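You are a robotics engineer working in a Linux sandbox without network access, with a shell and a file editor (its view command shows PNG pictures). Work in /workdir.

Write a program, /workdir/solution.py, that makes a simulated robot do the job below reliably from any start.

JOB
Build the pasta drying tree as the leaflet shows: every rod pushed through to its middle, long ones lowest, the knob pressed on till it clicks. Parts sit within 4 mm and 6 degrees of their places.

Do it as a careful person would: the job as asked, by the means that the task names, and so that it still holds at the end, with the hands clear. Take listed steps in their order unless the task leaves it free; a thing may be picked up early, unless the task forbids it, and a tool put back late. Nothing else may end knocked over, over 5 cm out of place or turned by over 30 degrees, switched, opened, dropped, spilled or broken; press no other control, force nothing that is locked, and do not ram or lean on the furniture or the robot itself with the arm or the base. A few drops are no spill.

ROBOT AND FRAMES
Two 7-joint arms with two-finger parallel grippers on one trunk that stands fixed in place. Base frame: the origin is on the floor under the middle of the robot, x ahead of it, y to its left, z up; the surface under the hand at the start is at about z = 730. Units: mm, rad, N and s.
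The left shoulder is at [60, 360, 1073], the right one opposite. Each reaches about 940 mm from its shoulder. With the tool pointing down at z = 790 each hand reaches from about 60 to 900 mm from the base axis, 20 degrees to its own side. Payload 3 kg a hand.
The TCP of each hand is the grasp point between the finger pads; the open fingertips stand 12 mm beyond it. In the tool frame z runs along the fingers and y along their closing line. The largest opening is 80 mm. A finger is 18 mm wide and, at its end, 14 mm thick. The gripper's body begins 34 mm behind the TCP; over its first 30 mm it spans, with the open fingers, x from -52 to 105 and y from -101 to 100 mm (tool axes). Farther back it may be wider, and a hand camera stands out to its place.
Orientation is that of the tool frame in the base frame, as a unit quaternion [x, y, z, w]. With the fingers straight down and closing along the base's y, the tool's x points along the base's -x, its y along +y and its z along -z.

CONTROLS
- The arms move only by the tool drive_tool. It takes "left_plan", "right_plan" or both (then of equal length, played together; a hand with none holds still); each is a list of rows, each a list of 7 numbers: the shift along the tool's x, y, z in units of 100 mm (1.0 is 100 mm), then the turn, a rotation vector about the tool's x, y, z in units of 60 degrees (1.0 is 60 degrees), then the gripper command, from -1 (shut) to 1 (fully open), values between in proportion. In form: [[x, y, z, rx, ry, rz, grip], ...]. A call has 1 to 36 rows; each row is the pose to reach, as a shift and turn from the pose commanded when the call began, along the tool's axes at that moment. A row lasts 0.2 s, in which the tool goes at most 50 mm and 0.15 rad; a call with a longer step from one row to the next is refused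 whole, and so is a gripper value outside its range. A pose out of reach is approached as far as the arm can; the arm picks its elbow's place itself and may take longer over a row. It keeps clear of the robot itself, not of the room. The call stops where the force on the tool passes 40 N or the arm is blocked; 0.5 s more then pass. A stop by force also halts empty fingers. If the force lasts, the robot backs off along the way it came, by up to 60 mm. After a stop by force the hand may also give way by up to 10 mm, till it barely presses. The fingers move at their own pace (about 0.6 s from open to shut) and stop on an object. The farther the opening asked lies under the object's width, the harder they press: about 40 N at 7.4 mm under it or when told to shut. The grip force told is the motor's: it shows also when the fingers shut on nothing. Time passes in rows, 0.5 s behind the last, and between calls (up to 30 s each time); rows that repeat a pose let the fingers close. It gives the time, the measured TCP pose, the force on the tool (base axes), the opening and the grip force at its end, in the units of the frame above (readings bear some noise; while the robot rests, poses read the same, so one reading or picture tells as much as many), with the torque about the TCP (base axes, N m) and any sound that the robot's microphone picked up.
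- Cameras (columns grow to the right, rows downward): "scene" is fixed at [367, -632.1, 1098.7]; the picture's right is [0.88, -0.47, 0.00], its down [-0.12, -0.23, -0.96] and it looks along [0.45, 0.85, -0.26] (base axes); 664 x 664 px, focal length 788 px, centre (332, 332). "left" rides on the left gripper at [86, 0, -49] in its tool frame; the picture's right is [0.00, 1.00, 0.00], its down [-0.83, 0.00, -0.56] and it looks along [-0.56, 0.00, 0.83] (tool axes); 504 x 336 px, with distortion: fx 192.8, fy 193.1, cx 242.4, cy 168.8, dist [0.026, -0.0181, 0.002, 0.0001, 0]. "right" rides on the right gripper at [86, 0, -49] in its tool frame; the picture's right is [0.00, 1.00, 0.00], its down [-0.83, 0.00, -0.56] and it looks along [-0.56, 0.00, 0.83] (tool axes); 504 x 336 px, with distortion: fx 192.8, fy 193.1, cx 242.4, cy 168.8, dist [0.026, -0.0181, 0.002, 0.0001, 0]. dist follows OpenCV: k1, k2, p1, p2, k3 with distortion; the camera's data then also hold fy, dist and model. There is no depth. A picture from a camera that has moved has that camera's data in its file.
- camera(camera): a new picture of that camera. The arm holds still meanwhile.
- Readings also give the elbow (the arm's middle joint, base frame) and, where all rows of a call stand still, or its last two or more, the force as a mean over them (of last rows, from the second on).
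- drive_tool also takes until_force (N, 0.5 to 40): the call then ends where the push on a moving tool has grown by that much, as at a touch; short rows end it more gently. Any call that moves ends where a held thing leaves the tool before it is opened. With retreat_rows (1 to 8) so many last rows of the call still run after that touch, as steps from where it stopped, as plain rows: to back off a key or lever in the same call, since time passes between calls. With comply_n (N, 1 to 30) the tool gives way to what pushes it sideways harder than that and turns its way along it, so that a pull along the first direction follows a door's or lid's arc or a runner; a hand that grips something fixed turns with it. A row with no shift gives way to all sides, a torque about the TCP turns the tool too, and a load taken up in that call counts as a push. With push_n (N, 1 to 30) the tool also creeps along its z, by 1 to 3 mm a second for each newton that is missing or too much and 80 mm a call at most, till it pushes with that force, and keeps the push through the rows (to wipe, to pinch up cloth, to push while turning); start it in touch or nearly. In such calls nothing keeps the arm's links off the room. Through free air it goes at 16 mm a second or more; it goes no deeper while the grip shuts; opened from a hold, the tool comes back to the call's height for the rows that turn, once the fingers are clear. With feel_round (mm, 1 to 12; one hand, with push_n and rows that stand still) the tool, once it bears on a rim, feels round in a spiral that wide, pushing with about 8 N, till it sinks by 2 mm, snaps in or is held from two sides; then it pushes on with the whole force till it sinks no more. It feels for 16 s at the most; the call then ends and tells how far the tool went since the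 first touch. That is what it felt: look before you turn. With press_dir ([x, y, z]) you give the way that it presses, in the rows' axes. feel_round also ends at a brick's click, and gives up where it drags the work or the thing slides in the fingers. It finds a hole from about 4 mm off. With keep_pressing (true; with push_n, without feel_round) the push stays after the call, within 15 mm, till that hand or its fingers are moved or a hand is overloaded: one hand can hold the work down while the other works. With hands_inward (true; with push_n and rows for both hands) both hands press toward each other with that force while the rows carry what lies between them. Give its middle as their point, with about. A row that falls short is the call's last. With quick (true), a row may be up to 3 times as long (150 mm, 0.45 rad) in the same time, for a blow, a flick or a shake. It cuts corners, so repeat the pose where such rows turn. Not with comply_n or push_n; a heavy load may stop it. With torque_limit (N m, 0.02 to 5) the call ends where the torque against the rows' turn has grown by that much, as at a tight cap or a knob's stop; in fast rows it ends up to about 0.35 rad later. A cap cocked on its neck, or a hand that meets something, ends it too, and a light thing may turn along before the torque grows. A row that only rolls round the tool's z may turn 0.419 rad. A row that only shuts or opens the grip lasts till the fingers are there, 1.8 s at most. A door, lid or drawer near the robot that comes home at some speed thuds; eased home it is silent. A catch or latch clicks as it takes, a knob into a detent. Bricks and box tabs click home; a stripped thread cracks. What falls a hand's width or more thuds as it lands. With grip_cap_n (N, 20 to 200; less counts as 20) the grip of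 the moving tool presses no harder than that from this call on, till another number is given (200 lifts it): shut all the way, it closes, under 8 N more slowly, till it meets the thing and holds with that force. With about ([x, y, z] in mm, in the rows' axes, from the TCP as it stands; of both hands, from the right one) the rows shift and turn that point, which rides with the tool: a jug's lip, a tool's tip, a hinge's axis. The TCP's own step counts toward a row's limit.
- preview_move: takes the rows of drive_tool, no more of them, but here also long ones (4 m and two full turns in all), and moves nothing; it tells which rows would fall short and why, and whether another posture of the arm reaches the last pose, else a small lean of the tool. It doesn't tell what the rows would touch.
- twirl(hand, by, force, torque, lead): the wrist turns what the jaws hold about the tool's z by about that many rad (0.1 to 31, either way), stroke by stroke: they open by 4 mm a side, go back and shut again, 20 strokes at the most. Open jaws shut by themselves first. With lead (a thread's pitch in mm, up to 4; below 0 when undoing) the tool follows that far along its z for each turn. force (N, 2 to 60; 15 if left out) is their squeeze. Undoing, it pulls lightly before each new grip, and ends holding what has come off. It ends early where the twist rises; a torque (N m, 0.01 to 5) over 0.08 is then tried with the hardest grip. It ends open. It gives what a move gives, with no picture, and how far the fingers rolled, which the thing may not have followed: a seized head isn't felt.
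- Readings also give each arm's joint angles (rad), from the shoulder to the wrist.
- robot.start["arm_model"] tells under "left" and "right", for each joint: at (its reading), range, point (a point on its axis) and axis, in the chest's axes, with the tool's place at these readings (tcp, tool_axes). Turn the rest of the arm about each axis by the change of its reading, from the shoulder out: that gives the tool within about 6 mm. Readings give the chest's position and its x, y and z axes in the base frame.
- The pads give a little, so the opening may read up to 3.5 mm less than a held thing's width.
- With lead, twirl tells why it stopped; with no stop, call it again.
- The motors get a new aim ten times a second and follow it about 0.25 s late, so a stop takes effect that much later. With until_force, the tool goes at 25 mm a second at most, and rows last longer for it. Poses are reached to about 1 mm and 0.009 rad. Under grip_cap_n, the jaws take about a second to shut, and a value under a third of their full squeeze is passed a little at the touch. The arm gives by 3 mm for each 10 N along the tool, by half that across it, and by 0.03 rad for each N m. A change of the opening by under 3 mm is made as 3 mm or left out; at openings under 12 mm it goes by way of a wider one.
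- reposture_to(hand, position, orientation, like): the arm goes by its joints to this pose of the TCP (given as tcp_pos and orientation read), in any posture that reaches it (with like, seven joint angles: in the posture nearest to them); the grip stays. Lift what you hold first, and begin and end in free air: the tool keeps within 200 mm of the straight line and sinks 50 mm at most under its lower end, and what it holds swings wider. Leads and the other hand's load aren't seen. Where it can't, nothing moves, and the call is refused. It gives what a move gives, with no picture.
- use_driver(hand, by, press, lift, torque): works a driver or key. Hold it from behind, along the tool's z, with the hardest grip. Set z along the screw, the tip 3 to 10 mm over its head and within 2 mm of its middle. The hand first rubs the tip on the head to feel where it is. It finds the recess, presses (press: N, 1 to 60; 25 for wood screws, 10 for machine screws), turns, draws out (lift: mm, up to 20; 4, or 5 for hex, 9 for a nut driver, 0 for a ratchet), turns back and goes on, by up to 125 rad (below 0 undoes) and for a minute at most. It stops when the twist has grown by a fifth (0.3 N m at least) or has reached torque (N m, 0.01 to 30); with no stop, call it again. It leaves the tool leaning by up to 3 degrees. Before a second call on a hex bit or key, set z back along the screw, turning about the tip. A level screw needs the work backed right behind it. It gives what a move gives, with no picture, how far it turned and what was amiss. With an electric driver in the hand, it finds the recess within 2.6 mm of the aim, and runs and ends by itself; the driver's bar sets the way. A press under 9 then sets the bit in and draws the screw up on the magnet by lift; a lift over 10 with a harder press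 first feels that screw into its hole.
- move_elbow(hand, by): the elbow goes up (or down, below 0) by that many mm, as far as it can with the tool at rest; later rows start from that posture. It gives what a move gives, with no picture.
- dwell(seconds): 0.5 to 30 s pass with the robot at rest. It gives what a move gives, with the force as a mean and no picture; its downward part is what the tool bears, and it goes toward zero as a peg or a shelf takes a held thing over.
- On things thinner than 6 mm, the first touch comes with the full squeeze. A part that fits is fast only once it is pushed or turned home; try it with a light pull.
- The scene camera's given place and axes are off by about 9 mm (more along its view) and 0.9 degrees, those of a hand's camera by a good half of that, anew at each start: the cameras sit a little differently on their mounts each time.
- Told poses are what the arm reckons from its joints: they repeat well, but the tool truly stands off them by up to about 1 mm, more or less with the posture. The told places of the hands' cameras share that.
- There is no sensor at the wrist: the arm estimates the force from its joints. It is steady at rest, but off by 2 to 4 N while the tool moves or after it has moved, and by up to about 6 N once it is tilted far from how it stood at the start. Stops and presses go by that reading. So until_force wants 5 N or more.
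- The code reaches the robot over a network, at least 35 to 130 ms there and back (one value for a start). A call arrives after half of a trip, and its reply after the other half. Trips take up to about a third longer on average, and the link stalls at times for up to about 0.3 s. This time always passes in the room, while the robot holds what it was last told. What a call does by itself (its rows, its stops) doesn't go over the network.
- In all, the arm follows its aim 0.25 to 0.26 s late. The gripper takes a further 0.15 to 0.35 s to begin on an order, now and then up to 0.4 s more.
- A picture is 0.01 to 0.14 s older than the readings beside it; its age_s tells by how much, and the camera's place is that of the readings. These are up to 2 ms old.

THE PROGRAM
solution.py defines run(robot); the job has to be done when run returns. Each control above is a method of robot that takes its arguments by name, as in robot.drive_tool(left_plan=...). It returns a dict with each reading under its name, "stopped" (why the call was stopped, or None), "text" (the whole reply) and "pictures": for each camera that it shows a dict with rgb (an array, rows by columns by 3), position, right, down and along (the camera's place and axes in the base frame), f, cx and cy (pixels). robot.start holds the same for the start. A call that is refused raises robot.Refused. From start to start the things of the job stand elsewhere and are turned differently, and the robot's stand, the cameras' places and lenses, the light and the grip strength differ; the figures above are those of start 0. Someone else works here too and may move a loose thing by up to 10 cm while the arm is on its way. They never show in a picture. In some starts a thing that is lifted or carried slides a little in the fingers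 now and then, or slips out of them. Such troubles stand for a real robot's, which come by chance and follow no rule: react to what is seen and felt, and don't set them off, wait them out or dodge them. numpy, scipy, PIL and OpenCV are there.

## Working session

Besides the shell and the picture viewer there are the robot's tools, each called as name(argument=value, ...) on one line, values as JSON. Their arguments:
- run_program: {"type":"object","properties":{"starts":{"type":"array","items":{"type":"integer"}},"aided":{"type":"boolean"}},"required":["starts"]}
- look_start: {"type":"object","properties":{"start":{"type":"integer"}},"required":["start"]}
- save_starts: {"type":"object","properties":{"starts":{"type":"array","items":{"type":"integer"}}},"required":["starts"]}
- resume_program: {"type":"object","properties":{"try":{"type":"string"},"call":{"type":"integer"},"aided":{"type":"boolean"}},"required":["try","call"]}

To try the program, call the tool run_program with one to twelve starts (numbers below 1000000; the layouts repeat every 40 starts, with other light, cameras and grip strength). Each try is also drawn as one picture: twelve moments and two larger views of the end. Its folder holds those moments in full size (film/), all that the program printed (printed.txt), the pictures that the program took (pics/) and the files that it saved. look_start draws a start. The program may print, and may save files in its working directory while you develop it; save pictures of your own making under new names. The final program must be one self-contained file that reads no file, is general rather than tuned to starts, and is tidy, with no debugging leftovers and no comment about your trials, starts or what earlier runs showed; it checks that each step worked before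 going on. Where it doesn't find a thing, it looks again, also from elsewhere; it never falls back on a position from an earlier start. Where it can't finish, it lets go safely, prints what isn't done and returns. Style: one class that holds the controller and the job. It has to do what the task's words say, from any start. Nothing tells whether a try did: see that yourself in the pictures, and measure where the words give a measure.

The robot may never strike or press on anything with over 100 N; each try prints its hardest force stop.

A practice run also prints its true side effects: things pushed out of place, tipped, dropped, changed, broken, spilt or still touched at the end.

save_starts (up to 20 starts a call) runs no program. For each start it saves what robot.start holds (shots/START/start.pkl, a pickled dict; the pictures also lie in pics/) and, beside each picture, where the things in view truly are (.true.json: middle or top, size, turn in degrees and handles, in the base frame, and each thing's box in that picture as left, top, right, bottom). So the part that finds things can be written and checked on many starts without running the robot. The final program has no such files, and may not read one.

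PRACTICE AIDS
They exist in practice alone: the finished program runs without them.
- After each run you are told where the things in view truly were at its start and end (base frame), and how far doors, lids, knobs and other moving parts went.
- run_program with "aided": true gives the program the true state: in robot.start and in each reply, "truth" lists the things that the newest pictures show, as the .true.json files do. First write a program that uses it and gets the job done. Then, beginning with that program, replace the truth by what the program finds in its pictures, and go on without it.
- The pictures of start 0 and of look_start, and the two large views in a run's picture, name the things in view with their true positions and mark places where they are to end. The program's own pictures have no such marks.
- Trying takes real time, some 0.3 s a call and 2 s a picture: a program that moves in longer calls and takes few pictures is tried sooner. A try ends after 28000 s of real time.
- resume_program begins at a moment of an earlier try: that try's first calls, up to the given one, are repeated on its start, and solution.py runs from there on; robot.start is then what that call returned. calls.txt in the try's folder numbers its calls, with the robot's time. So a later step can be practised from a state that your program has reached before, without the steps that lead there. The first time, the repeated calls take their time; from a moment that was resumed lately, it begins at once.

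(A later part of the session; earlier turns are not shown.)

run_program(starts=[40,41,42,43,44,45,46,47,48,49,50,51], aided=true)

```text
start 40: the program crashed; ended at 0 s after 0 calls; force stops 0; side effects: none; picture: runs/016_start40/film.png
truly, at the start (base frame, mm): marble foot middle [757.0, 196.0, 757.0], turned -87.0 degrees; drying tree post middle [933.0, 276.0, 746.0], turned 157.0 degrees; long drying rod middle [772.0, -78.0, 759.0], turned 3.0 degrees; long drying rod middle [766.0, 42.0, 759.0], turned 3.0 degrees; medium drying rod middle [777.0, -158.0, 759.0], turned 3.0 degrees; medium drying rod middle [770.0, -38.0, 759.0], turned 3.0 degrees; short drying rod middle [768.0, 2.0, 759.0], turned 3.0 degrees; short drying rod middle [775.0, -118.0, 759.0], turned 3.0 degrees; top knob middle [692.0, 377.0, 757.0], turned 6.0 degrees; black work board middle [758.0, 186.0, 746.0], turned -87.0 degrees
truly, at the end (base frame, mm): marble foot middle [757.0, 196.0, 757.0], turned -87.0 degrees; drying tree post middle [933.0, 276.0, 746.0], turned 157.0 degrees; long drying rod middle [772.0, -78.0, 759.0], turned 3.0 degrees; long drying rod middle [766.0, 42.0, 759.0], turned 3.0 degrees; medium drying rod middle [777.0, -158.0, 759.0], turned 3.0 degrees; medium drying rod middle [770.0, -38.0, 759.0], turned 3.0 degrees; short drying rod middle [768.0, 2.0, 759.0], turned 3.0 degrees; short drying rod middle [775.0, -118.0, 759.0], turned 3.0 degrees; top knob middle [692.0, 377.0, 757.0], turned 6.0 degrees; black work board middle [758.0, 186.0, 746.0], turned -87.0 degrees
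Traceback (most recent call last):
  File "solution.py", line 8, in run
    try: s.first_survey()
         ~~~~~~~~~~~~~~^^
  File "<string>", line 1019, in first_survey
  File "solution.py", line 5, in views_of
    s.log.append((pictures,{k:(a.tool,a.q,a.width,a.opening) for k,a in s.arms.items()})); return super().views_of(pictures)
                                                                                                  ~~~~~~~~~~~~~~~~^^^^^^^^^^
  File "<string>", line 987, in views_of
KeyError: 'scene'

start 41: the program crashed; ended at 0 s after 0 calls; force stops 0; side effects: none; picture: runs/016_start41/film.png
truly, at the start (base frame, mm): marble foot middle [751.0, 194.0, 757.0], turned -88.0 degrees; drying tree post middle [778.0, 489.0, 758.0], turned -139.0 degrees; long drying rod middle [760.0, -80.0, 759.0], turned 2.0 degrees; long drying rod middle [756.0, 40.0, 759.0], turned 2.0 degrees; medium drying rod middle [763.0, -160.0, 759.0], turned 2.0 degrees; medium drying rod middle [759.0, -40.0, 759.0], turned 2.0 degrees; short drying rod middle [758.0, 0.0, 759.0], turned 2.0 degrees; short drying rod middle [761.0, -120.0, 759.0], turned 2.0 degrees; top knob middle [673.0, 510.0, 757.0], turned -43.0 degrees; black work board middle [752.0, 184.0, 746.0], turned -88.0 degrees
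truly, at the end (base frame, mm): marble foot middle [751.0, 194.0, 757.0], turned -88.0 degrees; drying tree post middle [778.0, 489.0, 758.0], turned -139.0 degrees; long drying rod middle [760.0, -80.0, 759.0], turned 2.0 degrees; long drying rod middle [756.0, 40.0, 759.0], turned 2.0 degrees; medium drying rod middle [763.0, -160.0, 759.0], turned 2.0 degrees; medium drying rod middle [759.0, -40.0, 759.0], turned 2.0 degrees; short drying rod middle [758.0, 0.0, 759.0], turned 2.0 degrees; short drying rod middle [761.0, -120.0, 759.0], turned 2.0 degrees; top knob middle [673.0, 510.0, 757.0], turned -43.0 degrees; black work board middle [752.0, 184.0, 746.0], turned -88.0 degrees
Traceback (most recent call last):
  File "solution.py", line 8, in run
    try: s.first_survey()
         ~~~~~~~~~~~~~~^^
  File "<string>", line 1019, in first_survey
  File "solution.py", line 5, in views_of
    s.log.append((pictures,{k:(a.tool,a.q,a.width,a.opening) for k,a in s.arms.items()})); return super().views_of(pictures)
                                                                                                  ~~~~~~~~~~~~~~~~^^^^^^^^^^
  File "<string>", line 987, in views_of
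KeyError: 'scene'

start 42: the program crashed; ended at 0 s after 0 calls; force stops 0; side effects: none; picture: runs/016_start42/film.png
truly, at the start (base frame, mm): marble foot middle [789.0, 137.0, 757.0], turned -89.0 degrees; drying tree post middle [813.0, 480.0, 758.0], turned -97.0 degrees; long drying rod middle [795.0, -138.0, 759.0], turned 1.0 degrees; long drying rod middle [792.0, -18.0, 759.0], turned 1.0 degrees; medium drying rod middle [796.0, -218.0, 759.0], turned 1.0 degrees; medium drying rod middle [794.0, -98.0, 759.0], turned 1.0 degrees; short drying rod middle [793.0, -58.0, 759.0], turned 1.0 degrees; short drying rod middle [795.0, -178.0, 759.0], turned 1.0 degrees; top knob middle [750.0, 310.0, 757.0], turned -33.0 degrees; black work board middle [789.0, 127.0, 746.0], turned -89.0 degrees
truly, at the end (base frame, mm): marble foot middle [789.0, 137.0, 757.0], turned -89.0 degrees; drying tree post middle [813.0, 480.0, 758.0], turned -97.0 degrees; long drying rod middle [795.0, -138.0, 759.0], turned 1.0 degrees; long drying rod middle [792.0, -18.0, 759.0], turned 1.0 degrees; medium drying rod middle [796.0, -218.0, 759.0], turned 1.0 degrees; medium drying rod middle [794.0, -98.0, 759.0], turned 1.0 degrees; short drying rod middle [793.0, -58.0, 759.0], turned 1.0 degrees; short drying rod middle [795.0, -178.0, 759.0], turned 1.0 degrees; top knob middle [750.0, 310.0, 757.0], turned -33.0 degrees; black work board middle [789.0, 127.0, 746.0], turned -89.0 degrees
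Traceback (most recent call last):
  File "solution.py", line 8, in run
    try: s.first_survey()
         ~~~~~~~~~~~~~~^^
  File "<string>", line 1019, in first_survey
  File "solution.py", line 5, in views_of
    s.log.append((pictures,{k:(a.tool,a.q,a.width,a.opening) for k,a in s.arms.items()})); return super().views_of(pictures)
                                                                                                  ~~~~~~~~~~~~~~~~^^^^^^^^^^
  File "<string>", line 987, in views_of
KeyError: 'scene'

start 43: the program crashed; ended at 0 s after 0 calls; force stops 0; side effects: none; picture: runs/016_start43/film.png
truly, at the start (base frame, mm): marble foot middle [729.0, 59.0, 757.0], turned -84.0 degrees; drying tree post middle [826.0, 179.0, 865.0], turned -99.0 degrees; long drying rod middle [760.0, -215.0, 759.0], turned 6.0 degrees; long drying rod middle [746.0, -95.0, 759.0], turned 6.0 degrees; medium drying rod middle [768.0, -294.0, 759.0], turned 6.0 degrees; medium drying rod middle [755.0, -175.0, 759.0], turned 6.0 degrees; short drying rod middle [751.0, -135.0, 759.0], turned 6.0 degrees; short drying rod middle [764.0, -254.0, 759.0], turned 6.0 degrees; top knob middle [621.0, 65.0, 757.0], turned -25.0 degrees; black work board middle [730.0, 49.0, 746.0], turned -84.0 degrees
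truly, at the end (base frame, mm): marble foot middle [729.0, 59.0, 757.0], turned -84.0 degrees; drying tree post middle [826.0, 179.0, 865.0], turned -99.0 degrees; long drying rod middle [760.0, -215.0, 759.0], turned 6.0 degrees; long drying rod middle [746.0, -95.0, 759.0], turned 6.0 degrees; medium drying rod middle [768.0, -294.0, 759.0], turned 6.0 degrees; medium drying rod middle [755.0, -175.0, 759.0], turned 6.0 degrees; short drying rod middle [751.0, -135.0, 759.0], turned 6.0 degrees; short drying rod middle [764.0, -254.0, 759.0], turned 6.0 degrees; top knob middle [621.0, 65.0, 757.0], turned -25.0 degrees; black work board middle [730.0, 49.0, 746.0], turned -84.0 degrees
Traceback (most recent call last):
  File "solution.py", line 8, in run
    try: s.first_survey()
         ~~~~~~~~~~~~~~^^
  File "<string>", line 1019, in first_survey
  File "solution.py", line 5, in views_of
    s.log.append((pictures,{k:(a.tool,a.q,a.width,a.opening) for k,a in s.arms.items()})); return super().views_of(pictures)
                                                                                                  ~~~~~~~~~~~~~~~~^^^^^^^^^^
  File "<string>", line 987, in views_of
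KeyError: 'scene'

start 44: the program crashed; ended at 0 s after 0 calls; force stops 0; side effects: none; picture: runs/016_start44/film.png
truly, at the start (base frame, mm): marble foot middle [750.0, 80.0, 757.0], turned -89.0 degrees; drying tree post middle [877.0, 205.0, 758.0], turned 4.0 degrees; long drying rod middle [757.0, -195.0, 759.0], turned 1.0 degrees; long drying rod middle [754.0, -75.0, 759.0], turned 1.0 degrees; medium drying rod middle [758.0, -275.0, 759.0], turned 1.0 degrees; medium drying rod middle [756.0, -155.0, 759.0], turned 1.0 degrees; short drying rod middle [755.0, -115.0, 759.0], turned 1.0 degrees; short drying rod middle [758.0, -235.0, 759.0], turned 1.0 degrees; top knob middle [648.0, 244.0, 757.0], turned -83.0 degrees; black work board middle [751.0, 70.0, 746.0], turned -89.0 degrees
truly, at the end (base frame, mm): marble foot middle [750.0, 80.0, 757.0], turned -89.0 degrees; drying tree post middle [877.0, 205.0, 758.0], turned 4.0 degrees; long drying rod middle [757.0, -195.0, 759.0], turned 1.0 degrees; long drying rod middle [754.0, -75.0, 759.0], turned 1.0 degrees; medium drying rod middle [758.0, -275.0, 759.0], turned 1.0 degrees; medium drying rod middle [756.0, -155.0, 759.0], turned 1.0 degrees; short drying rod middle [755.0, -115.0, 759.0], turned 1.0 degrees; short drying rod middle [758.0, -235.0, 759.0], turned 1.0 degrees; top knob middle [648.0, 244.0, 757.0], turned -83.0 degrees; black work board middle [751.0, 70.0, 746.0], turned -89.0 degrees
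Traceback (most recent call last):
  File "solution.py", line 8, in run
    try: s.first_survey()
         ~~~~~~~~~~~~~~^^
  File "<string>", line 1019, in first_survey
  File "solution.py", line 5, in views_of
    s.log.append((pictures,{k:(a.tool,a.q,a.width,a.opening) for k,a in s.arms.items()})); return super().views_of(pictures)
                                                                                                  ~~~~~~~~~~~~~~~~^^^^^^^^^^
  File "<string>", line 987, in views_of
KeyError: 'scene'

start 45: the program crashed; ended at 0 s after 0 calls; force stops 0; side effects: none; picture: runs/016_start45/film.png
truly, at the start (base frame, mm): marble foot middle [753.0, 45.0, 757.0], turned -90.0 degrees; drying tree post middle [854.0, 268.0, 758.0], turned -175.0 degrees; long drying rod middle [755.0, -230.0, 759.0], turned 0.0 degrees; long drying rod middle [754.0, -110.0, 759.0], turned 0.0 degrees; medium drying rod middle [755.0, -310.0, 759.0], turned 0.0 degrees; medium drying rod middle [754.0, -190.0, 759.0], turned 0.0 degrees; short drying rod middle [754.0, -150.0, 759.0], turned 0.0 degrees; short drying rod middle [755.0, -270.0, 759.0], turned 0.0 degrees; top knob middle [701.0, 280.0, 757.0], turned -70.0 degrees; black work board middle [753.0, 35.0, 746.0], turned -90.0 degrees
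truly, at the end (base frame, mm): marble foot middle [753.0, 45.0, 757.0], turned -90.0 degrees; drying tree post middle [854.0, 268.0, 758.0], turned -175.0 degrees; long drying rod middle [755.0, -230.0, 759.0], turned 0.0 degrees; long drying rod middle [754.0, -110.0, 759.0], turned 0.0 degrees; medium drying rod middle [755.0, -310.0, 759.0], turned 0.0 degrees; medium drying rod middle [754.0, -190.0, 759.0], turned 0.0 degrees; short drying rod middle [754.0, -150.0, 759.0], turned 0.0 degrees; short drying rod middle [755.0, -270.0, 759.0], turned 0.0 degrees; top knob middle [701.0, 280.0, 757.0], turned -70.0 degrees; black work board middle [753.0, 35.0, 746.0], turned -90.0 degrees
Traceback (most recent call last):
  File "solution.py", line 8, in run
    try: s.first_survey()
         ~~~~~~~~~~~~~~^^
  File "<string>", line 1019, in first_survey
  File "solution.py", line 5, in views_of
    s.log.append((pictures,{k:(a.tool,a.q,a.width,a.opening) for k,a in s.arms.items()})); return super().views_of(pictures)
                                                                                                  ~~~~~~~~~~~~~~~~^^^^^^^^^^
  File "<string>", line 987, in views_of
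KeyError: 'scene'

start 46: the program crashed; ended at 0 s after 0 calls; force stops 0; side effects: none; picture: runs/016_start46/film.png
truly, at the start (base frame, mm): marble foot middle [760.0, 140.0, 757.0], turned -87.0 degrees; drying tree post middle [791.0, 429.0, 758.0], turned 102.0 degrees; long drying rod middle [772.0, -135.0, 759.0], turned 3.0 degrees; long drying rod middle [767.0, -15.0, 759.0], turned 3.0 degrees; medium drying rod middle [776.0, -215.0, 759.0], turned 3.0 degrees; medium drying rod middle [770.0, -95.0, 759.0], turned 3.0 degrees; short drying rod middle [769.0, -55.0, 759.0], turned 3.0 degrees; short drying rod middle [774.0, -175.0, 759.0], turned 3.0 degrees; top knob middle [679.0, 441.0, 757.0], turned -91.0 degrees; black work board middle [760.0, 130.0, 746.0], turned -87.0 degrees
truly, at the end (base frame, mm): marble foot middle [760.0, 140.0, 757.0], turned -87.0 degrees; drying tree post middle [791.0, 429.0, 758.0], turned 102.0 degrees; long drying rod middle [772.0, -135.0, 759.0], turned 3.0 degrees; long drying rod middle [767.0, -15.0, 759.0], turned 3.0 degrees; medium drying rod middle [776.0, -215.0, 759.0], turned 3.0 degrees; medium drying rod middle [770.0, -95.0, 759.0], turned 3.0 degrees; short drying rod middle [769.0, -55.0, 759.0], turned 3.0 degrees; short drying rod middle [774.0, -175.0, 759.0], turned 3.0 degrees; top knob middle [679.0, 441.0, 757.0], turned -91.0 degrees; black work board middle [760.0, 130.0, 746.0], turned -87.0 degrees
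Traceback (most recent call last):
  File "solution.py", line 8, in run
    try: s.first_survey()
         ~~~~~~~~~~~~~~^^
  File "<string>", line 1019, in first_survey
  File "solution.py", line 5, in views_of
    s.log.append((pictures,{k:(a.tool,a.q,a.width,a.opening) for k,a in s.arms.items()})); return super().views_of(pictures)
                                                                                                  ~~~~~~~~~~~~~~~~^^^^^^^^^^
  File "<string>", line 987, in views_of
KeyError: 'scene'

start 47: the program crashed; ended at 0 s after 0 calls; force stops 0; side effects: none; picture: runs/016_start47/film.png
truly, at the start (base frame, mm): marble foot middle [708.0, 108.0, 757.0], turned -89.0 degrees; drying tree post middle [772.0, 244.0, 758.0], turned 102.0 degrees; long drying rod middle [714.0, -167.0, 759.0], turned 1.0 degrees; long drying rod middle [711.0, -47.0, 759.0], turned 1.0 degrees; medium drying rod middle [716.0, -247.0, 759.0], turned 1.0 degrees; medium drying rod middle [713.0, -127.0, 759.0], turned 1.0 degrees; short drying rod middle [712.0, -87.0, 759.0], turned 1.0 degrees; short drying rod middle [715.0, -207.0, 759.0], turned 1.0 degrees; top knob middle [596.0, 297.0, 757.0], turned 145.0 degrees; black work board middle [708.0, 98.0, 746.0], turned -89.0 degrees
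truly, at the end (base frame, mm): marble foot middle [708.0, 108.0, 757.0], turned -89.0 degrees; drying tree post middle [772.0, 244.0, 758.0], turned 102.0 degrees; long drying rod middle [714.0, -167.0, 759.0], turned 1.0 degrees; long drying rod middle [711.0, -47.0, 759.0], turned 1.0 degrees; medium drying rod middle [716.0, -247.0, 759.0], turned 1.0 degrees; medium drying rod middle [713.0, -127.0, 759.0], turned 1.0 degrees; short drying rod middle [712.0, -87.0, 759.0], turned 1.0 degrees; short drying rod middle [715.0, -207.0, 759.0], turned 1.0 degrees; top knob middle [596.0, 297.0, 757.0], turned 145.0 degrees; black work board middle [708.0, 98.0, 746.0], turned -89.0 degrees
Traceback (most recent call last):
  File "solution.py", line 8, in run
    try: s.first_survey()
         ~~~~~~~~~~~~~~^^
  File "<string>", line 1019, in first_survey
  File "solution.py", line 5, in views_of
    s.log.append((pictures,{k:(a.tool,a.q,a.width,a.opening) for k,a in s.arms.items()})); return super().views_of(pictures)
                                                                                                  ~~~~~~~~~~~~~~~~^^^^^^^^^^
  File "<string>", line 987, in views_of
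KeyError: 'scene'

start 48: the program crashed; ended at 0 s after 0 calls; force stops 0; side effects: none; picture: runs/016_start48/film.png
truly, at the start (base frame, mm): marble foot middle [720.0, 132.0, 757.0], turned -93.0 degrees; drying tree post middle [836.0, 174.0, 758.0], turned 171.0 degrees; long drying rod middle [706.0, -143.0, 759.0], turned -3.0 degrees; long drying rod middle [712.0, -23.0, 759.0], turned -3.0 degrees; medium drying rod middle [702.0, -223.0, 759.0], turned -3.0 degrees; medium drying rod middle [708.0, -103.0, 759.0], turned -3.0 degrees; short drying rod middle [710.0, -63.0, 759.0], turned -3.0 degrees; short drying rod middle [704.0, -183.0, 759.0], turned -3.0 degrees; top knob middle [662.0, 429.0, 757.0], turned -105.0 degrees; black work board middle [720.0, 122.0, 746.0], turned -93.0 degrees
truly, at the end (base frame, mm): marble foot middle [720.0, 132.0, 757.0], turned -93.0 degrees; drying tree post middle [836.0, 174.0, 758.0], turned 171.0 degrees; long drying rod middle [706.0, -143.0, 759.0], turned -3.0 degrees; long drying rod middle [712.0, -23.0, 759.0], turned -3.0 degrees; medium drying rod middle [702.0, -223.0, 759.0], turned -3.0 degrees; medium drying rod middle [708.0, -103.0, 759.0], turned -3.0 degrees; short drying rod middle [710.0, -63.0, 759.0], turned -3.0 degrees; short drying rod middle [704.0, -183.0, 759.0], turned -3.0 degrees; top knob middle [662.0, 429.0, 757.0], turned -105.0 degrees; black work board middle [720.0, 122.0, 746.0], turned -93.0 degrees
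Traceback (most recent call last):
  File "solution.py", line 8, in run
    try: s.first_survey()
         ~~~~~~~~~~~~~~^^
  File "<string>", line 1019, in first_survey
  File "solution.py", line 5, in views_of
    s.log.append((pictures,{k:(a.tool,a.q,a.width,a.opening) for k,a in s.arms.items()})); return super().views_of(pictures)
                                                                                                  ~~~~~~~~~~~~~~~~^^^^^^^^^^
  File "<string>", line 987, in views_of
KeyError: 'scene'

start 49: the program crashed; ended at 0 s after 0 calls; force stops 0; side effects: none; picture: runs/016_start49/film.png
truly, at the start (base frame, mm): marble foot middle [726.0, 43.0, 757.0], turned -89.0 degrees; drying tree post middle [851.0, 229.0, 758.0], turned 164.0 degrees; long drying rod middle [729.0, -232.0, 759.0], turned 1.0 degrees; long drying rod middle [728.0, -112.0, 759.0], turned 1.0 degrees; medium drying rod middle [730.0, -312.0, 759.0], turned 1.0 degrees; medium drying rod middle [729.0, -192.0, 759.0], turned 1.0 degrees; short drying rod middle [728.0, -152.0, 759.0], turned 1.0 degrees; short drying rod middle [730.0, -272.0, 759.0], turned 1.0 degrees; top knob middle [632.0, 303.0, 757.0], turned -142.0 degrees; black work board middle [726.0, 33.0, 746.0], turned -89.0 degrees
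truly, at the end (base frame, mm): marble foot middle [726.0, 43.0, 757.0], turned -89.0 degrees; drying tree post middle [851.0, 229.0, 758.0], turned 164.0 degrees; long drying rod middle [729.0, -232.0, 759.0], turned 1.0 degrees; long drying rod middle [728.0, -112.0, 759.0], turned 1.0 degrees; medium drying rod middle [730.0, -312.0, 759.0], turned 1.0 degrees; medium drying rod middle [729.0, -192.0, 759.0], turned 1.0 degrees; short drying rod middle [728.0, -152.0, 759.0], turned 1.0 degrees; short drying rod middle [730.0, -272.0, 759.0], turned 1.0 degrees; top knob middle [632.0, 303.0, 757.0], turned -142.0 degrees; black work board middle [726.0, 33.0, 746.0], turned -89.0 degrees
Traceback (most recent call last):
  File "solution.py", line 8, in run
    try: s.first_survey()
         ~~~~~~~~~~~~~~^^
  File "<string>", line 1019, in first_survey
  File "solution.py", line 5, in views_of
    s.log.append((pictures,{k:(a.tool,a.q,a.width,a.opening) for k,a in s.arms.items()})); return super().views_of(pictures)
                                                                                                  ~~~~~~~~~~~~~~~~^^^^^^^^^^
  File "<string>", line 987, in views_of
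KeyError: 'scene'

start 50: the program crashed; ended at 0 s after 0 calls; force stops 0; side effects: none; picture: runs/016_start50/film.png
truly, at the start (base frame, mm): marble foot middle [787.0, 157.0, 757.0], turned -88.0 degrees; drying tree post middle [900.0, 294.0, 758.0], turned 23.0 degrees; long drying rod middle [796.0, -118.0, 759.0], turned 2.0 degrees; long drying rod middle [792.0, 2.0, 759.0], turned 2.0 degrees; medium drying rod middle [799.0, -198.0, 759.0], turned 2.0 degrees; medium drying rod middle [795.0, -78.0, 759.0], turned 2.0 degrees; short drying rod middle [794.0, -38.0, 759.0], turned 2.0 degrees; short drying rod middle [797.0, -158.0, 759.0], turned 2.0 degrees; top knob middle [686.0, 453.0, 757.0], turned 89.0 degrees; black work board middle [788.0, 147.0, 746.0], turned -88.0 degrees
truly, at the end (base frame, mm): marble foot middle [787.0, 157.0, 757.0], turned -88.0 degrees; drying tree post middle [900.0, 294.0, 758.0], turned 23.0 degrees; long drying rod middle [796.0, -118.0, 759.0], turned 2.0 degrees; long drying rod middle [792.0, 2.0, 759.0], turned 2.0 degrees; medium drying rod middle [799.0, -198.0, 759.0], turned 2.0 degrees; medium drying rod middle [795.0, -78.0, 759.0], turned 2.0 degrees; short drying rod middle [794.0, -38.0, 759.0], turned 2.0 degrees; short drying rod middle [797.0, -158.0, 759.0], turned 2.0 degrees; top knob middle [686.0, 453.0, 757.0], turned 89.0 degrees; black work board middle [788.0, 147.0, 746.0], turned -88.0 degrees
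Traceback (most recent call last):
  File "solution.py", line 8, in run
    try: s.first_survey()
         ~~~~~~~~~~~~~~^^
  File "<string>", line 1019, in first_survey
  File "solution.py", line 5, in views_of
    s.log.append((pictures,{k:(a.tool,a.q,a.width,a.opening) for k,a in s.arms.items()})); return super().views_of(pictures)
                                                                                                  ~~~~~~~~~~~~~~~~^^^^^^^^^^
  File "<string>", line 987, in views_of
KeyError: 'scene'

start 51: the program crashed; ended at 0 s after 0 calls; force stops 0; side effects: none; picture: runs/016_start51/film.png
truly, at the start (base frame, mm): marble foot middle [743.0, 145.0, 757.0], turned -90.0 degrees; drying tree post middle [870.0, 210.0, 758.0], turned -7.0 degrees; long drying rod middle [742.0, -130.0, 759.0], turned 0.0 degrees; long drying rod middle [742.0, -10.0, 759.0], turned 0.0 degrees; medium drying rod middle [742.0, -210.0, 759.0], turned 0.0 degrees; medium drying rod middle [742.0, -90.0, 759.0], turned 0.0 degrees; short drying rod middle [742.0, -50.0, 759.0], turned 0.0 degrees; short drying rod middle [742.0, -170.0, 759.0], turned 0.0 degrees; top knob middle [730.0, 469.0, 757.0], turned 99.0 degrees; black work board middle [743.0, 135.0, 746.0], turned -90.0 degrees
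truly, at the end (base frame, mm): marble foot middle [743.0, 145.0, 757.0], turned -90.0 degrees; drying tree post middle [870.0, 210.0, 758.0], turned -7.0 degrees; long drying rod middle [742.0, -130.0, 759.0], turned 0.0 degrees; long drying rod middle [742.0, -10.0, 759.0], turned 0.0 degrees; medium drying rod middle [742.0, -210.0, 759.0], turned 0.0 degrees; medium drying rod middle [742.0, -90.0, 759.0], turned 0.0 degrees; short drying rod middle [742.0, -50.0, 759.0], turned 0.0 degrees; short drying rod middle [742.0, -170.0, 759.0], turned 0.0 degrees; top knob middle [730.0, 469.0, 757.0], turned 99.0 degrees; black work board middle [743.0, 135.0, 746.0], turned -90.0 degrees
Traceback (most recent call last):
  File "solution.py", line 8, in run
    try: s.first_survey()
         ~~~~~~~~~~~~~~^^
  File "<string>", line 1019, in first_survey
  File "solution.py", line 5, in views_of
    s.log.append((pictures,{k:(a.tool,a.q,a.width,a.opening) for k,a in s.arms.items()})); return super().views_of(pictures)
                                                                                                  ~~~~~~~~~~~~~~~~^^^^^^^^^^
  File "<string>", line 987, in views_of
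KeyError: 'scene'
```

```bash
cd /workdir && ls -la . dev runs | head -100 && cat solution.py
```

```text
.:
total 36
drwxr-xr-x  7 agent agent 4096 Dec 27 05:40 .
drwxr-xr-x 22 root  root  4096 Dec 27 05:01 ..
drwxr-xr-x  4 agent agent 4096 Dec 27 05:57 dev
drwxr-xr-x  2 agent agent 4096 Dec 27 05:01 pics
drwxr-xr-x 28 agent agent 4096 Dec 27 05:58 runs
drwxr-xr-x 42 agent agent 4096 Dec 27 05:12 shots
-rw-r--r--  1 agent agent  471 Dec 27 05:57 solution.py
drwxr-xr-x  3 agent agent 4096 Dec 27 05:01 start0

dev:
total 128
drwxr-xr-x 4 agent agent  4096 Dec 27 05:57 .
drwxr-xr-x 7 agent agent  4096 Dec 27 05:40 ..
drwxr-xr-x 2 agent agent  4096 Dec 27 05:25 __pycache__
-rw-r--r-- 1 agent agent  1188 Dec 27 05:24 devtruth.py
-rw-r--r-- 1 agent agent  1521 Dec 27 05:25 exp1.py
-rw-r--r-- 1 agent agent  1216 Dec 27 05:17 geo.py
-rw-r--r-- 1 agent agent  1421 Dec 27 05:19 kin.py
-rw-r--r-- 1 agent agent  1407 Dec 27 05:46 lay.py
-rw-r--r-- 1 agent agent   705 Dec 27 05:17 mont.py
-rw-r--r-- 1 agent agent 12426 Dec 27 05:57 p1_base.py
-rw-r--r-- 1 agent agent 24553 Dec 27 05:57 p2_vision.py
-rw-r--r-- 1 agent agent 11833 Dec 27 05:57 p3_motion.py
-rw-r--r-- 1 agent agent  3980 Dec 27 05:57 p4_look.py
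-rw-r--r-- 1 agent agent  2081 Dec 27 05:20 probe.py
-rw-r--r-- 1 agent agent  1574 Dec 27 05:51 t1.py
-rw-r--r-- 1 agent agent  1849 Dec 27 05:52 t2.py
-rw-r--r-- 1 agent agent  3037 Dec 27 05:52 t3.py
-rw-r--r-- 1 agent agent  1488 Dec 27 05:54 t4.py
-rw-r--r-- 1 agent agent   578 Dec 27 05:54 t5.py
-rw-r--r-- 1 agent agent  1824 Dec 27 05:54 t6.py
drwxr-xr-x 2 agent agent  4096 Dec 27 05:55 v
-rw-r--r-- 1 agent agent  3300 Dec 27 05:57 vis.py

runs:
total 112
drwxr-xr-x 28 agent agent 4096 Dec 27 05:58 .
drwxr-xr-x  7 agent agent 4096 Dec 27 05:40 ..
drwxr-xr-x  3 agent agent 4096 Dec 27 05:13 003_start2
drwxr-xr-x  4 agent agent 4096 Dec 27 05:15 004_start36
drwxr-xr-x  4 agent agent 4096 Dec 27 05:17 005_start36
drwxr-xr-x  4 agent agent 4096 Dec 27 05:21 006_start36
drwxr-xr-x  4 agent agent 4096 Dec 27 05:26 007_start36
drwxr-xr-x  4 agent agent 4096 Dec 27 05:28 008_start36
drwxr-xr-x  4 agent agent 4096 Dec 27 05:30 009_start36
drwxr-xr-x  4 agent agent 4096 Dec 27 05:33 010_start36
drwxr-xr-x  4 agent agent 4096 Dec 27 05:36 011_start36
drwxr-xr-x  4 agent agent 4096 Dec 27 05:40 012_start36
drwxr-xr-x  4 agent agent 4096 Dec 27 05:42 013_start36
drwxr-xr-x  4 agent agent 4096 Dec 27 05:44 014_start36
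drwxr-xr-x  4 agent agent 4096 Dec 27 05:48 015_start0
drwxr-xr-x  4 agent agent 4096 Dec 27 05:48 015_start3
drwxr-xr-x  4 agent agent 4096 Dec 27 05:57 016_start40
drwxr-xr-x  4 agent agent 4096 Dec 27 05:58 016_start41
drwxr-xr-x  4 agent agent 4096 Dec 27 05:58 016_start42
drwxr-xr-x  4 agent agent 4096 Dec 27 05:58 016_start43
drwxr-xr-x  4 agent agent 4096 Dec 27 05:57 016_start44
drwxr-xr-x  4 agent agent 4096 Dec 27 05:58 016_start45
drwxr-xr-x  4 agent agent 4096 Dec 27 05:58 016_start46
drwxr-xr-x  4 agent agent 4096 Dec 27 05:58 016_start47
drwxr-xr-x  4 agent agent 4096 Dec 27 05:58 016_start48
drwxr-xr-x  4 agent agent 4096 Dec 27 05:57 016_start49
drwxr-xr-x  4 agent agent 4096 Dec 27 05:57 016_start50
drwxr-xr-x  4 agent agent 4096 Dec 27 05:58 016_start51
exec(''.join(open(f'/workdir/dev/{f}.py').read() for f in ('p1_base','p2_vision','p3_motion','p4_look')))
import pickle
class E(PastaTree):
    def views_of(s,pictures):
        s.log.append((pictures,{k:(a.tool,a.q,a.width,a.opening) for k,a in s.arms.items()})); return super().views_of(pictures)
def run(robot):
    s=E(robot); s.log=[]
    try: s.first_survey()
    finally: pickle.dump((robot.start,s.log,[(p.kind,p.pose) for p in s.parts]),open('survey.pkl','wb'))
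```

```bash
cd /workdir && cat dev/p1_base.py
```

```text
"""Builds the pasta drying tree: post into the foot, six rods from the bottom up, knob on top.

Units are mm, rad and N. A pose is a 4 x 4 matrix in the robot's base frame.
"""
import itertools
import re
from types import SimpleNamespace

import cv2
import numpy as np
from scipy import ndimage
from scipy.sparse import csgraph
from scipy.spatial.transform import Rotation

X, Y, Z = np.eye(3)
DEG = np.pi / 180
SIDES = ("left", "right")

# ---------------------------------------------------------------- the kit
# Foot: origin in the middle of its top, x along the long side of the socket.
FOOT_HALF, FOOT_HEIGHT = 70.0, 30.0
SOCKET_HALF, SOCKET_BEVEL = (14.25, 10.25), 2.0
# Post: origin on the shoulder that rests on the foot, z up to the peg, x as the foot's.
POST_HALF, POST_LENGTH = 16.0, 210.0
TENON_HALF, TENON_LENGTH = (14.0, 10.0), 24.0
PEG_RADIUS, PEG_LENGTH = 5.0, 12.0
BORE_RADIUS, BORE_BEVEL = 5.3, 1.7
# The bores from the bottom up: height, the post's axis that they follow, and their rod's colour.
BORES = ((80.0, 1, "green"), (102.0, 0, "green"), (124.0, 1, "yellow"),
         (146.0, 0, "yellow"), (168.0, 1, "red"), (190.0, 0, "red"))
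# Rod: origin in its middle, z along it.
ROD_RADIUS, ROD_TIP, ROD_BEVEL = 5.0, 30.0, 1.5
ROD_LENGTH = {"green": 260.0, "yellow": 220.0, "red": 180.0}
# Knob: origin in the middle of its bored end, z to its tip; outline as (z, radius).
KNOB_OUTLINE = np.array([(0, 12), (14.5, 12), (22, 16), (31, 14.5), (38, 8.2), (41, 1.5)])
KNOB_BALL = 26.0
TABLE_Z, BOARD_Z = 730.0, 742.0
BOARD_HALF = (150.0, 370.0)
# Board: origin in the middle of its top. On it stand a wooden holder and the rack's two rails (centre, half size).
BOARD_FITTINGS = (((29, 200, 10), (30, 28, 10)), ((58, -245, 6), (5, 118, 9)), ((-58, -245, 6), (5, 118, 9)))
# Leaflet: origin in the middle of its lower edge, x away from the reader.
LEAFLET_SIZE, LEAFLET_LEAN = (420.0, 297.0), 27 * DEG

# ---------------------------------------------------------------- poses


def among(thing, things):
    return any(thing is other for other in things)


def unit(v):
    v = np.asarray(v, float)
    return v / np.linalg.norm(v, axis=-1, keepdims=True)


def pose(position=(0, 0, 0), axes=np.eye(3)):
    T = np.eye(4)
    T[:3, :3], T[:3, 3] = axes, position
    return T


def turn(axis, angle):
    return pose(axes=Rotation.from_rotvec(np.asarray(axis, float) * angle).as_matrix())


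def frame(position, z, x):
    """The pose with this z axis whose x axis is nearest to x."""
    z = unit(z)
    x = unit(x - z * np.dot(x, z))
    return pose(position, np.c_[x, np.cross(z, x), z])


def inv(T):
    return np.linalg.inv(T)


def apply(T, points):
    return np.asarray(points, float) @ T[:3, :3].T + T[:3, 3]


def shifted(T, shift):
    return pose(shift) @ T


def nudge(step):
    """The pose of a shift step[:3] and a rotation vector step[3:]."""
    return pose(step[:3], Rotation.from_rotvec(step[3:]).as_matrix())


def step_of(T):
    return np.r_[T[:3, 3], Rotation.from_matrix(T[:3, :3]).as_rotvec()]


def apart(A, B):
    """Distance and angle between two poses."""
    step = step_of(inv(A) @ B)
    return np.linalg.norm(step[:3]), np.linalg.norm(step[3:])


def between(A, B, share):
    return A @ nudge(step_of(inv(A) @ B) * share)


def angle_between(a, b):
    return np.arccos(np.clip(np.dot(unit(a), unit(b)), -1, 1))


def swing(a, b):
    """The least turn that takes direction a to direction b."""
    axis = np.cross(a, b)
    return turn(axis / max(np.linalg.norm(axis), 1e-12), angle_between(a, b))


# ---------------------------------------------------------------- the arms
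# Joint angles are those of the right arm; the left one reads the odd joints with the other sign.
JOINT_SIGN = {"left": np.array([-1, 1, -1, 1, -1, 1, -1]), "right": np.ones(7)}
LINKS = ((0, 0, 0), (0, 0, 0), (0, 0, 316), (82.5, 0, 0), (-82.5, 0, 384), (0, 0, 0), (-88, 0, 107))
FLANGE_TO_TCP = 100.0
MOUNT = pose((86, 0, -49.1), np.c_[Y, unit((-0.8269, 0, -0.5623)), unit((-0.5623, 0, 0.8269))])


def spin(axis, angles):
    """Rotation matrices about y (axis 1) or z (axis 2) for an array of angles."""
    R = np.zeros(np.shape(angles) + (3, 3))
    i, j = (axis + 1) % 3, (axis + 2) % 3
    R[..., axis, axis] = 1
    R[..., i, i] = R[..., j, j] = np.cos(angles)
    R[..., j, i] = np.sin(angles)
    R[..., i, j] = -R[..., j, i]
    return R


def link_poses(shoulder, q):
    """Poses of the seven links and of the tool, for any array of joint vectors."""
    q = np.asarray(q, float)
    T = np.zeros(q.shape[:-1] + (8, 4, 4))
    T[..., 3, 3] = 1
    R, p = np.eye(3), shoulder
    for k, offset in enumerate(LINKS):
        p = p + R @ np.array(offset, float)
        R = R @ spin(2 - k % 2, q[..., k])
        T[..., k, :3, :3], T[..., k, :3, 3] = R, p
    T[..., 7, :3, :3], T[..., 7, :3, 3] = R, p + R[..., 2] * FLANGE_TO_TCP
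    return T


def jacobian(links):
    """How the tool moves with each joint; shifts count in units of 300 mm."""
    axes = np.stack([links[..., k, :3, 2 - k % 2] for k in range(7)], -2)
    arms = links[..., 7:, :3, 3] - links[..., :7, :3, 3]
    return np.swapaxes(np.concatenate([np.cross(axes, arms) / 300, axes], -1), -1, -2)


def postures(arm, tool, step=2 * DEG):
    """All joint vectors within the joints' ranges that reach the tool pose, by the last joint."""
    q7 = np.tile(np.arange(arm.low[6], arm.high[6], step), 2)
    flipped = np.arange(len(q7)) >= len(q7) // 2
    R6 = tool[:3, :3] @ spin(2, -q7)
    wrist = tool[:3, 3] - arm.shoulder - R6 @ (LINKS[6] + Z * FLANGE_TO_TCP)
    upper, fore = np.add(LINKS[2], LINKS[3]), np.array(LINKS[4], float)
    bend = ((wrist ** 2).sum(1) - upper @ upper - fore @ fore) / (2 * np.linalg.norm(upper) * np.linalg.norm(fore))
    q4 = angle_between(upper, fore) + np.arccos(np.clip(bend, -1, 1))
    in_fore = -(spin(1, -q4) @ upper + fore)
    in_wrist = -np.einsum("nji,nj->ni", R6, wrist)
    sine = -in_wrist[:, 1] / in_fore[:, 0]
    q5 = np.arcsin(np.clip(sine, -1, 1))
    q5 = np.where(flipped, np.pi - q5, q5)
    q6 = np.arctan2(in_fore[:, 0] * np.cos(q5), in_fore[:, 2]) - np.arctan2(in_wrist[:, 0], in_wrist[:, 2])
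    R3 = R6 @ spin(1, -q6) @ spin(2, -q5) @ spin(1, -q4)
    q1, q3 = np.arctan2(R3[:, 1, 2], R3[:, 0, 2]), np.arctan2(R3[:, 2, 1], -R3[:, 2, 0])
    q = np.c_[q1, np.arccos(np.clip(R3[:, 2, 2], -1, 1)), q3, q4, q5, q6, q7][(abs(bend) < 1) & (abs(sine) < 1)]
    q = np.r_[q, q * (1, -1, 1, 1, 1, 1, 1) + np.pi * np.array((1, 0, 1, 0, 0, 0, 0))]
    q = (q - arm.low) % (2 * np.pi) + arm.low
    return q[(q < arm.high).all(1)]


def follow(arm, q, tools):
    """The joint vectors by which the arm follows these tool poses from q, or None if it can't."""
    path = []
    for tool in tools:
        for _ in range(12):
            links = link_poses(arm.shoulder, q)
            error = np.r_[(tool[:3, 3] - links[7, :3, 3]) / 300,
                          Rotation.from_matrix(tool[:3, :3] @ links[7, :3, :3].T).as_rotvec()]
            if np.linalg.norm(error) < 3e-4:
                break
            J = jacobian(links)
            q = q + np.clip(J.T @ np.linalg.solve(J @ J.T + 2e-4 * np.eye(6), error), -0.3, 0.3)
        else:
            return None
        if (q < arm.low).any() or (q > arm.high).any():
            return None
        path.append(q)


def strain(arm, q):
    """How awkward postures are: joints near their ends, a stretched arm, an elbow low or inward."""
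    room = np.minimum(q - arm.low, arm.high - q)
    elbow = link_poses(arm.shoulder, q)[..., 3, :3, 3] - arm.shoulder
    inward = -elbow[..., 1] * np.sign(arm.shoulder[1])
    return ((np.maximum(0.45 - room, 0) ** 2).sum(-1) * 12 + np.maximum(1.2 - q[..., 3], 0) ** 2 * 8
            + (np.maximum(inward - 130, 0) / 100) ** 2 + (np.maximum(120 - elbow[..., 2], 0) / 150) ** 2
            + 0.05 * (q[..., [0, 2]] ** 2).sum(-1) + 0.1 * q[..., 4] ** 2)


# ---------------------------------------------------------------- shapes and clearances
# The robot and what it holds are balls (x, y, z, radius); the room is made of rounded blocks.


def balls(xs, ys, zs, radius):
    return np.array([(x, y, z, radius) for x in xs for y in ys for z in zs], float)


FINGER_PAD = balls((-7, 0, 7), (2, 12), (10, 3, -4), 2)
FINGER = np.vstack([FINGER_PAD] + [balls((-5.5, 5.5), [y], [z], 5) for y, z in ((13, -12), (18, -18), (21, -24), (21, -30))])
PALM = np.vstack([
    balls((-9, 9), np.linspace(-92, 92, 15), [-43], 9), balls([0], np.linspace(-78, 78, 9), [-62], 24),
    balls([0], np.linspace(-72, 72, 7), [-85], 31), balls([0], (-90, 90), (-62, -82, -104), 15),
    balls([-44], (-8, 8), (-49, -62, -76), 9), balls([91], [0], [-66], 21),
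    balls([45], [0], [-85], 10), balls([62], [0], [-78], 10),
    balls([0], [0], (-120, -160), 48), balls([0], (-60, 60), [-122], 33)])
ARM = {2: balls([0], [0], (-190, -90, 0), 70), 3: balls([0], (-35, 35), [0], 68),
       4: np.r_[balls([0], [0], (-290, -210), 68), balls([0], (-55, 55), (-130, -65, 0), 56)],
       5: np.r_[balls([-44], [0], [0], 55), balls([-88], [0], (-35, 10), 52)]}


def hand_balls(opening):
    finger = FINGER + (0, opening / 2, 0, 0)
    return np.vstack([finger, finger * (1, -1, 1, 1), PALM])


def moved_balls(T, shape):
    """The balls of a shape at one pose or at an array of poses."""
    centres = shape[:, :3] @ np.swapaxes(T[..., :3, :3], -1, -2) + T[..., None, :3, 3]
    return np.concatenate([centres, np.broadcast_to(shape[:, 3:], centres.shape[:-1] + (1,))], -1)


def arm_balls(links):
    return np.concatenate([moved_balls(links[..., k, :, :], shape) for k, shape in ARM.items()], -2)


def block(T, centre, half, radius=0.0):
    return T @ pose(centre), np.array(half, float), radius


def clearance(shape, blocks):
    """The least gap between balls (last two axes) and blocks; below 0 where they overlap."""
    least = np.full(shape.shape[:-2], 500.0)
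    for T, half, radius in blocks:
        out = abs((shape[..., :3] - T[:3, 3]) @ T[:3, :3]) - half
        gap = np.linalg.norm(np.maximum(out, 0), axis=-1) + np.minimum(out.max(-1), 0)
        least = np.minimum(least, (gap - shape[..., 3]).min(-1) - radius)
    return least


def arm_blocks(arm, q):
    """An arm with room to spare, as the other one sees it."""
    links = link_poses(arm.shoulder, q)
    return [block(links[7], (-10, 0, -72), (22, 82, 20), 22), block(links[7], (0, 0, -10), (4, arm.opening / 2 + 18, 16), 10),
            block(links[7], (60, 0, -70), (30, 0, 0), 26), block(links[7], (0, 0, -185), (0, 0, 55), 65),
            block(links[5], (-30, 0, 0), (30, 0, 0), 95), block(links[4], (0, 0, -190), (0, 0, 190), 100),
            block(links[2], (0, 0, -150), (0, 0, 150), 100)]


def finger_blocks(tool, width):
    return [shape for side in (1, -1) for shape in (
        block(tool, (0, side * (width / 2 + 7), 2), (9, 7, 10), 1.5),
        block(tool @ pose((0, side * (width / 2 + 10), -6)) @ turn(X, side * 25 * DEG), (0, 0, -16), (10.5, 6, 18), 1.5))]


def part_blocks(kind, T):
    if kind == "board":
        return [block(T, (0, 0, -10), (*BOARD_HALF, 10))] + [block(T, centre, half) for centre, half in BOARD_FITTINGS]
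    if kind == "foot":
        return [block(T, (0, 0, -FOOT_HEIGHT / 2), (FOOT_HALF, FOOT_HALF, FOOT_HEIGHT / 2))]
    if kind == "leaflet":
        return [block(T @ turn(Y, LEAFLET_LEAN), (1, 0, LEAFLET_SIZE[1] / 2), (1, LEAFLET_SIZE[0] / 2, LEAFLET_SIZE[1] / 2))]
    if kind == "post":
        return [block(T, (0, 0, POST_LENGTH / 2), (POST_HALF, POST_HALF, POST_LENGTH / 2)),
                block(T, (0, 0, -TENON_LENGTH / 2), (*TENON_HALF, TENON_LENGTH / 2)),
                block(T, (0, 0, POST_LENGTH), (0, 0, PEG_LENGTH - PEG_RADIUS), PEG_RADIUS)]
    if kind == "knob":
        return [block(T, (0, 0, KNOB_BALL), (0, 0, 0), 15.5), block(T, (0, 0, 8), (3, 3, 1), 9)]
    return [block(T, (0, 0, 0), (0, 0, ROD_LENGTH[kind] / 2 - 3), ROD_RADIUS)]


def part_balls(kind):
    if kind == "post":
        return np.vstack([balls((-10, 10), (-10, 10), np.linspace(6, POST_LENGTH - 6, 14), 6.5),
                          balls((-8, 8), (-4, 4), [6 - TENON_LENGTH], 6), balls([0], [0], [POST_LENGTH + 7], 5)])
    if kind == "knob":
        return np.r_[balls([0], [0], [KNOB_BALL], 15), balls((-5, 5), (-5, 5), [6], 6)]
    half = ROD_LENGTH[kind] / 2 - ROD_RADIUS
    return balls([0], [0], np.linspace(-half, half, int(half / 5)), ROD_RADIUS)
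```

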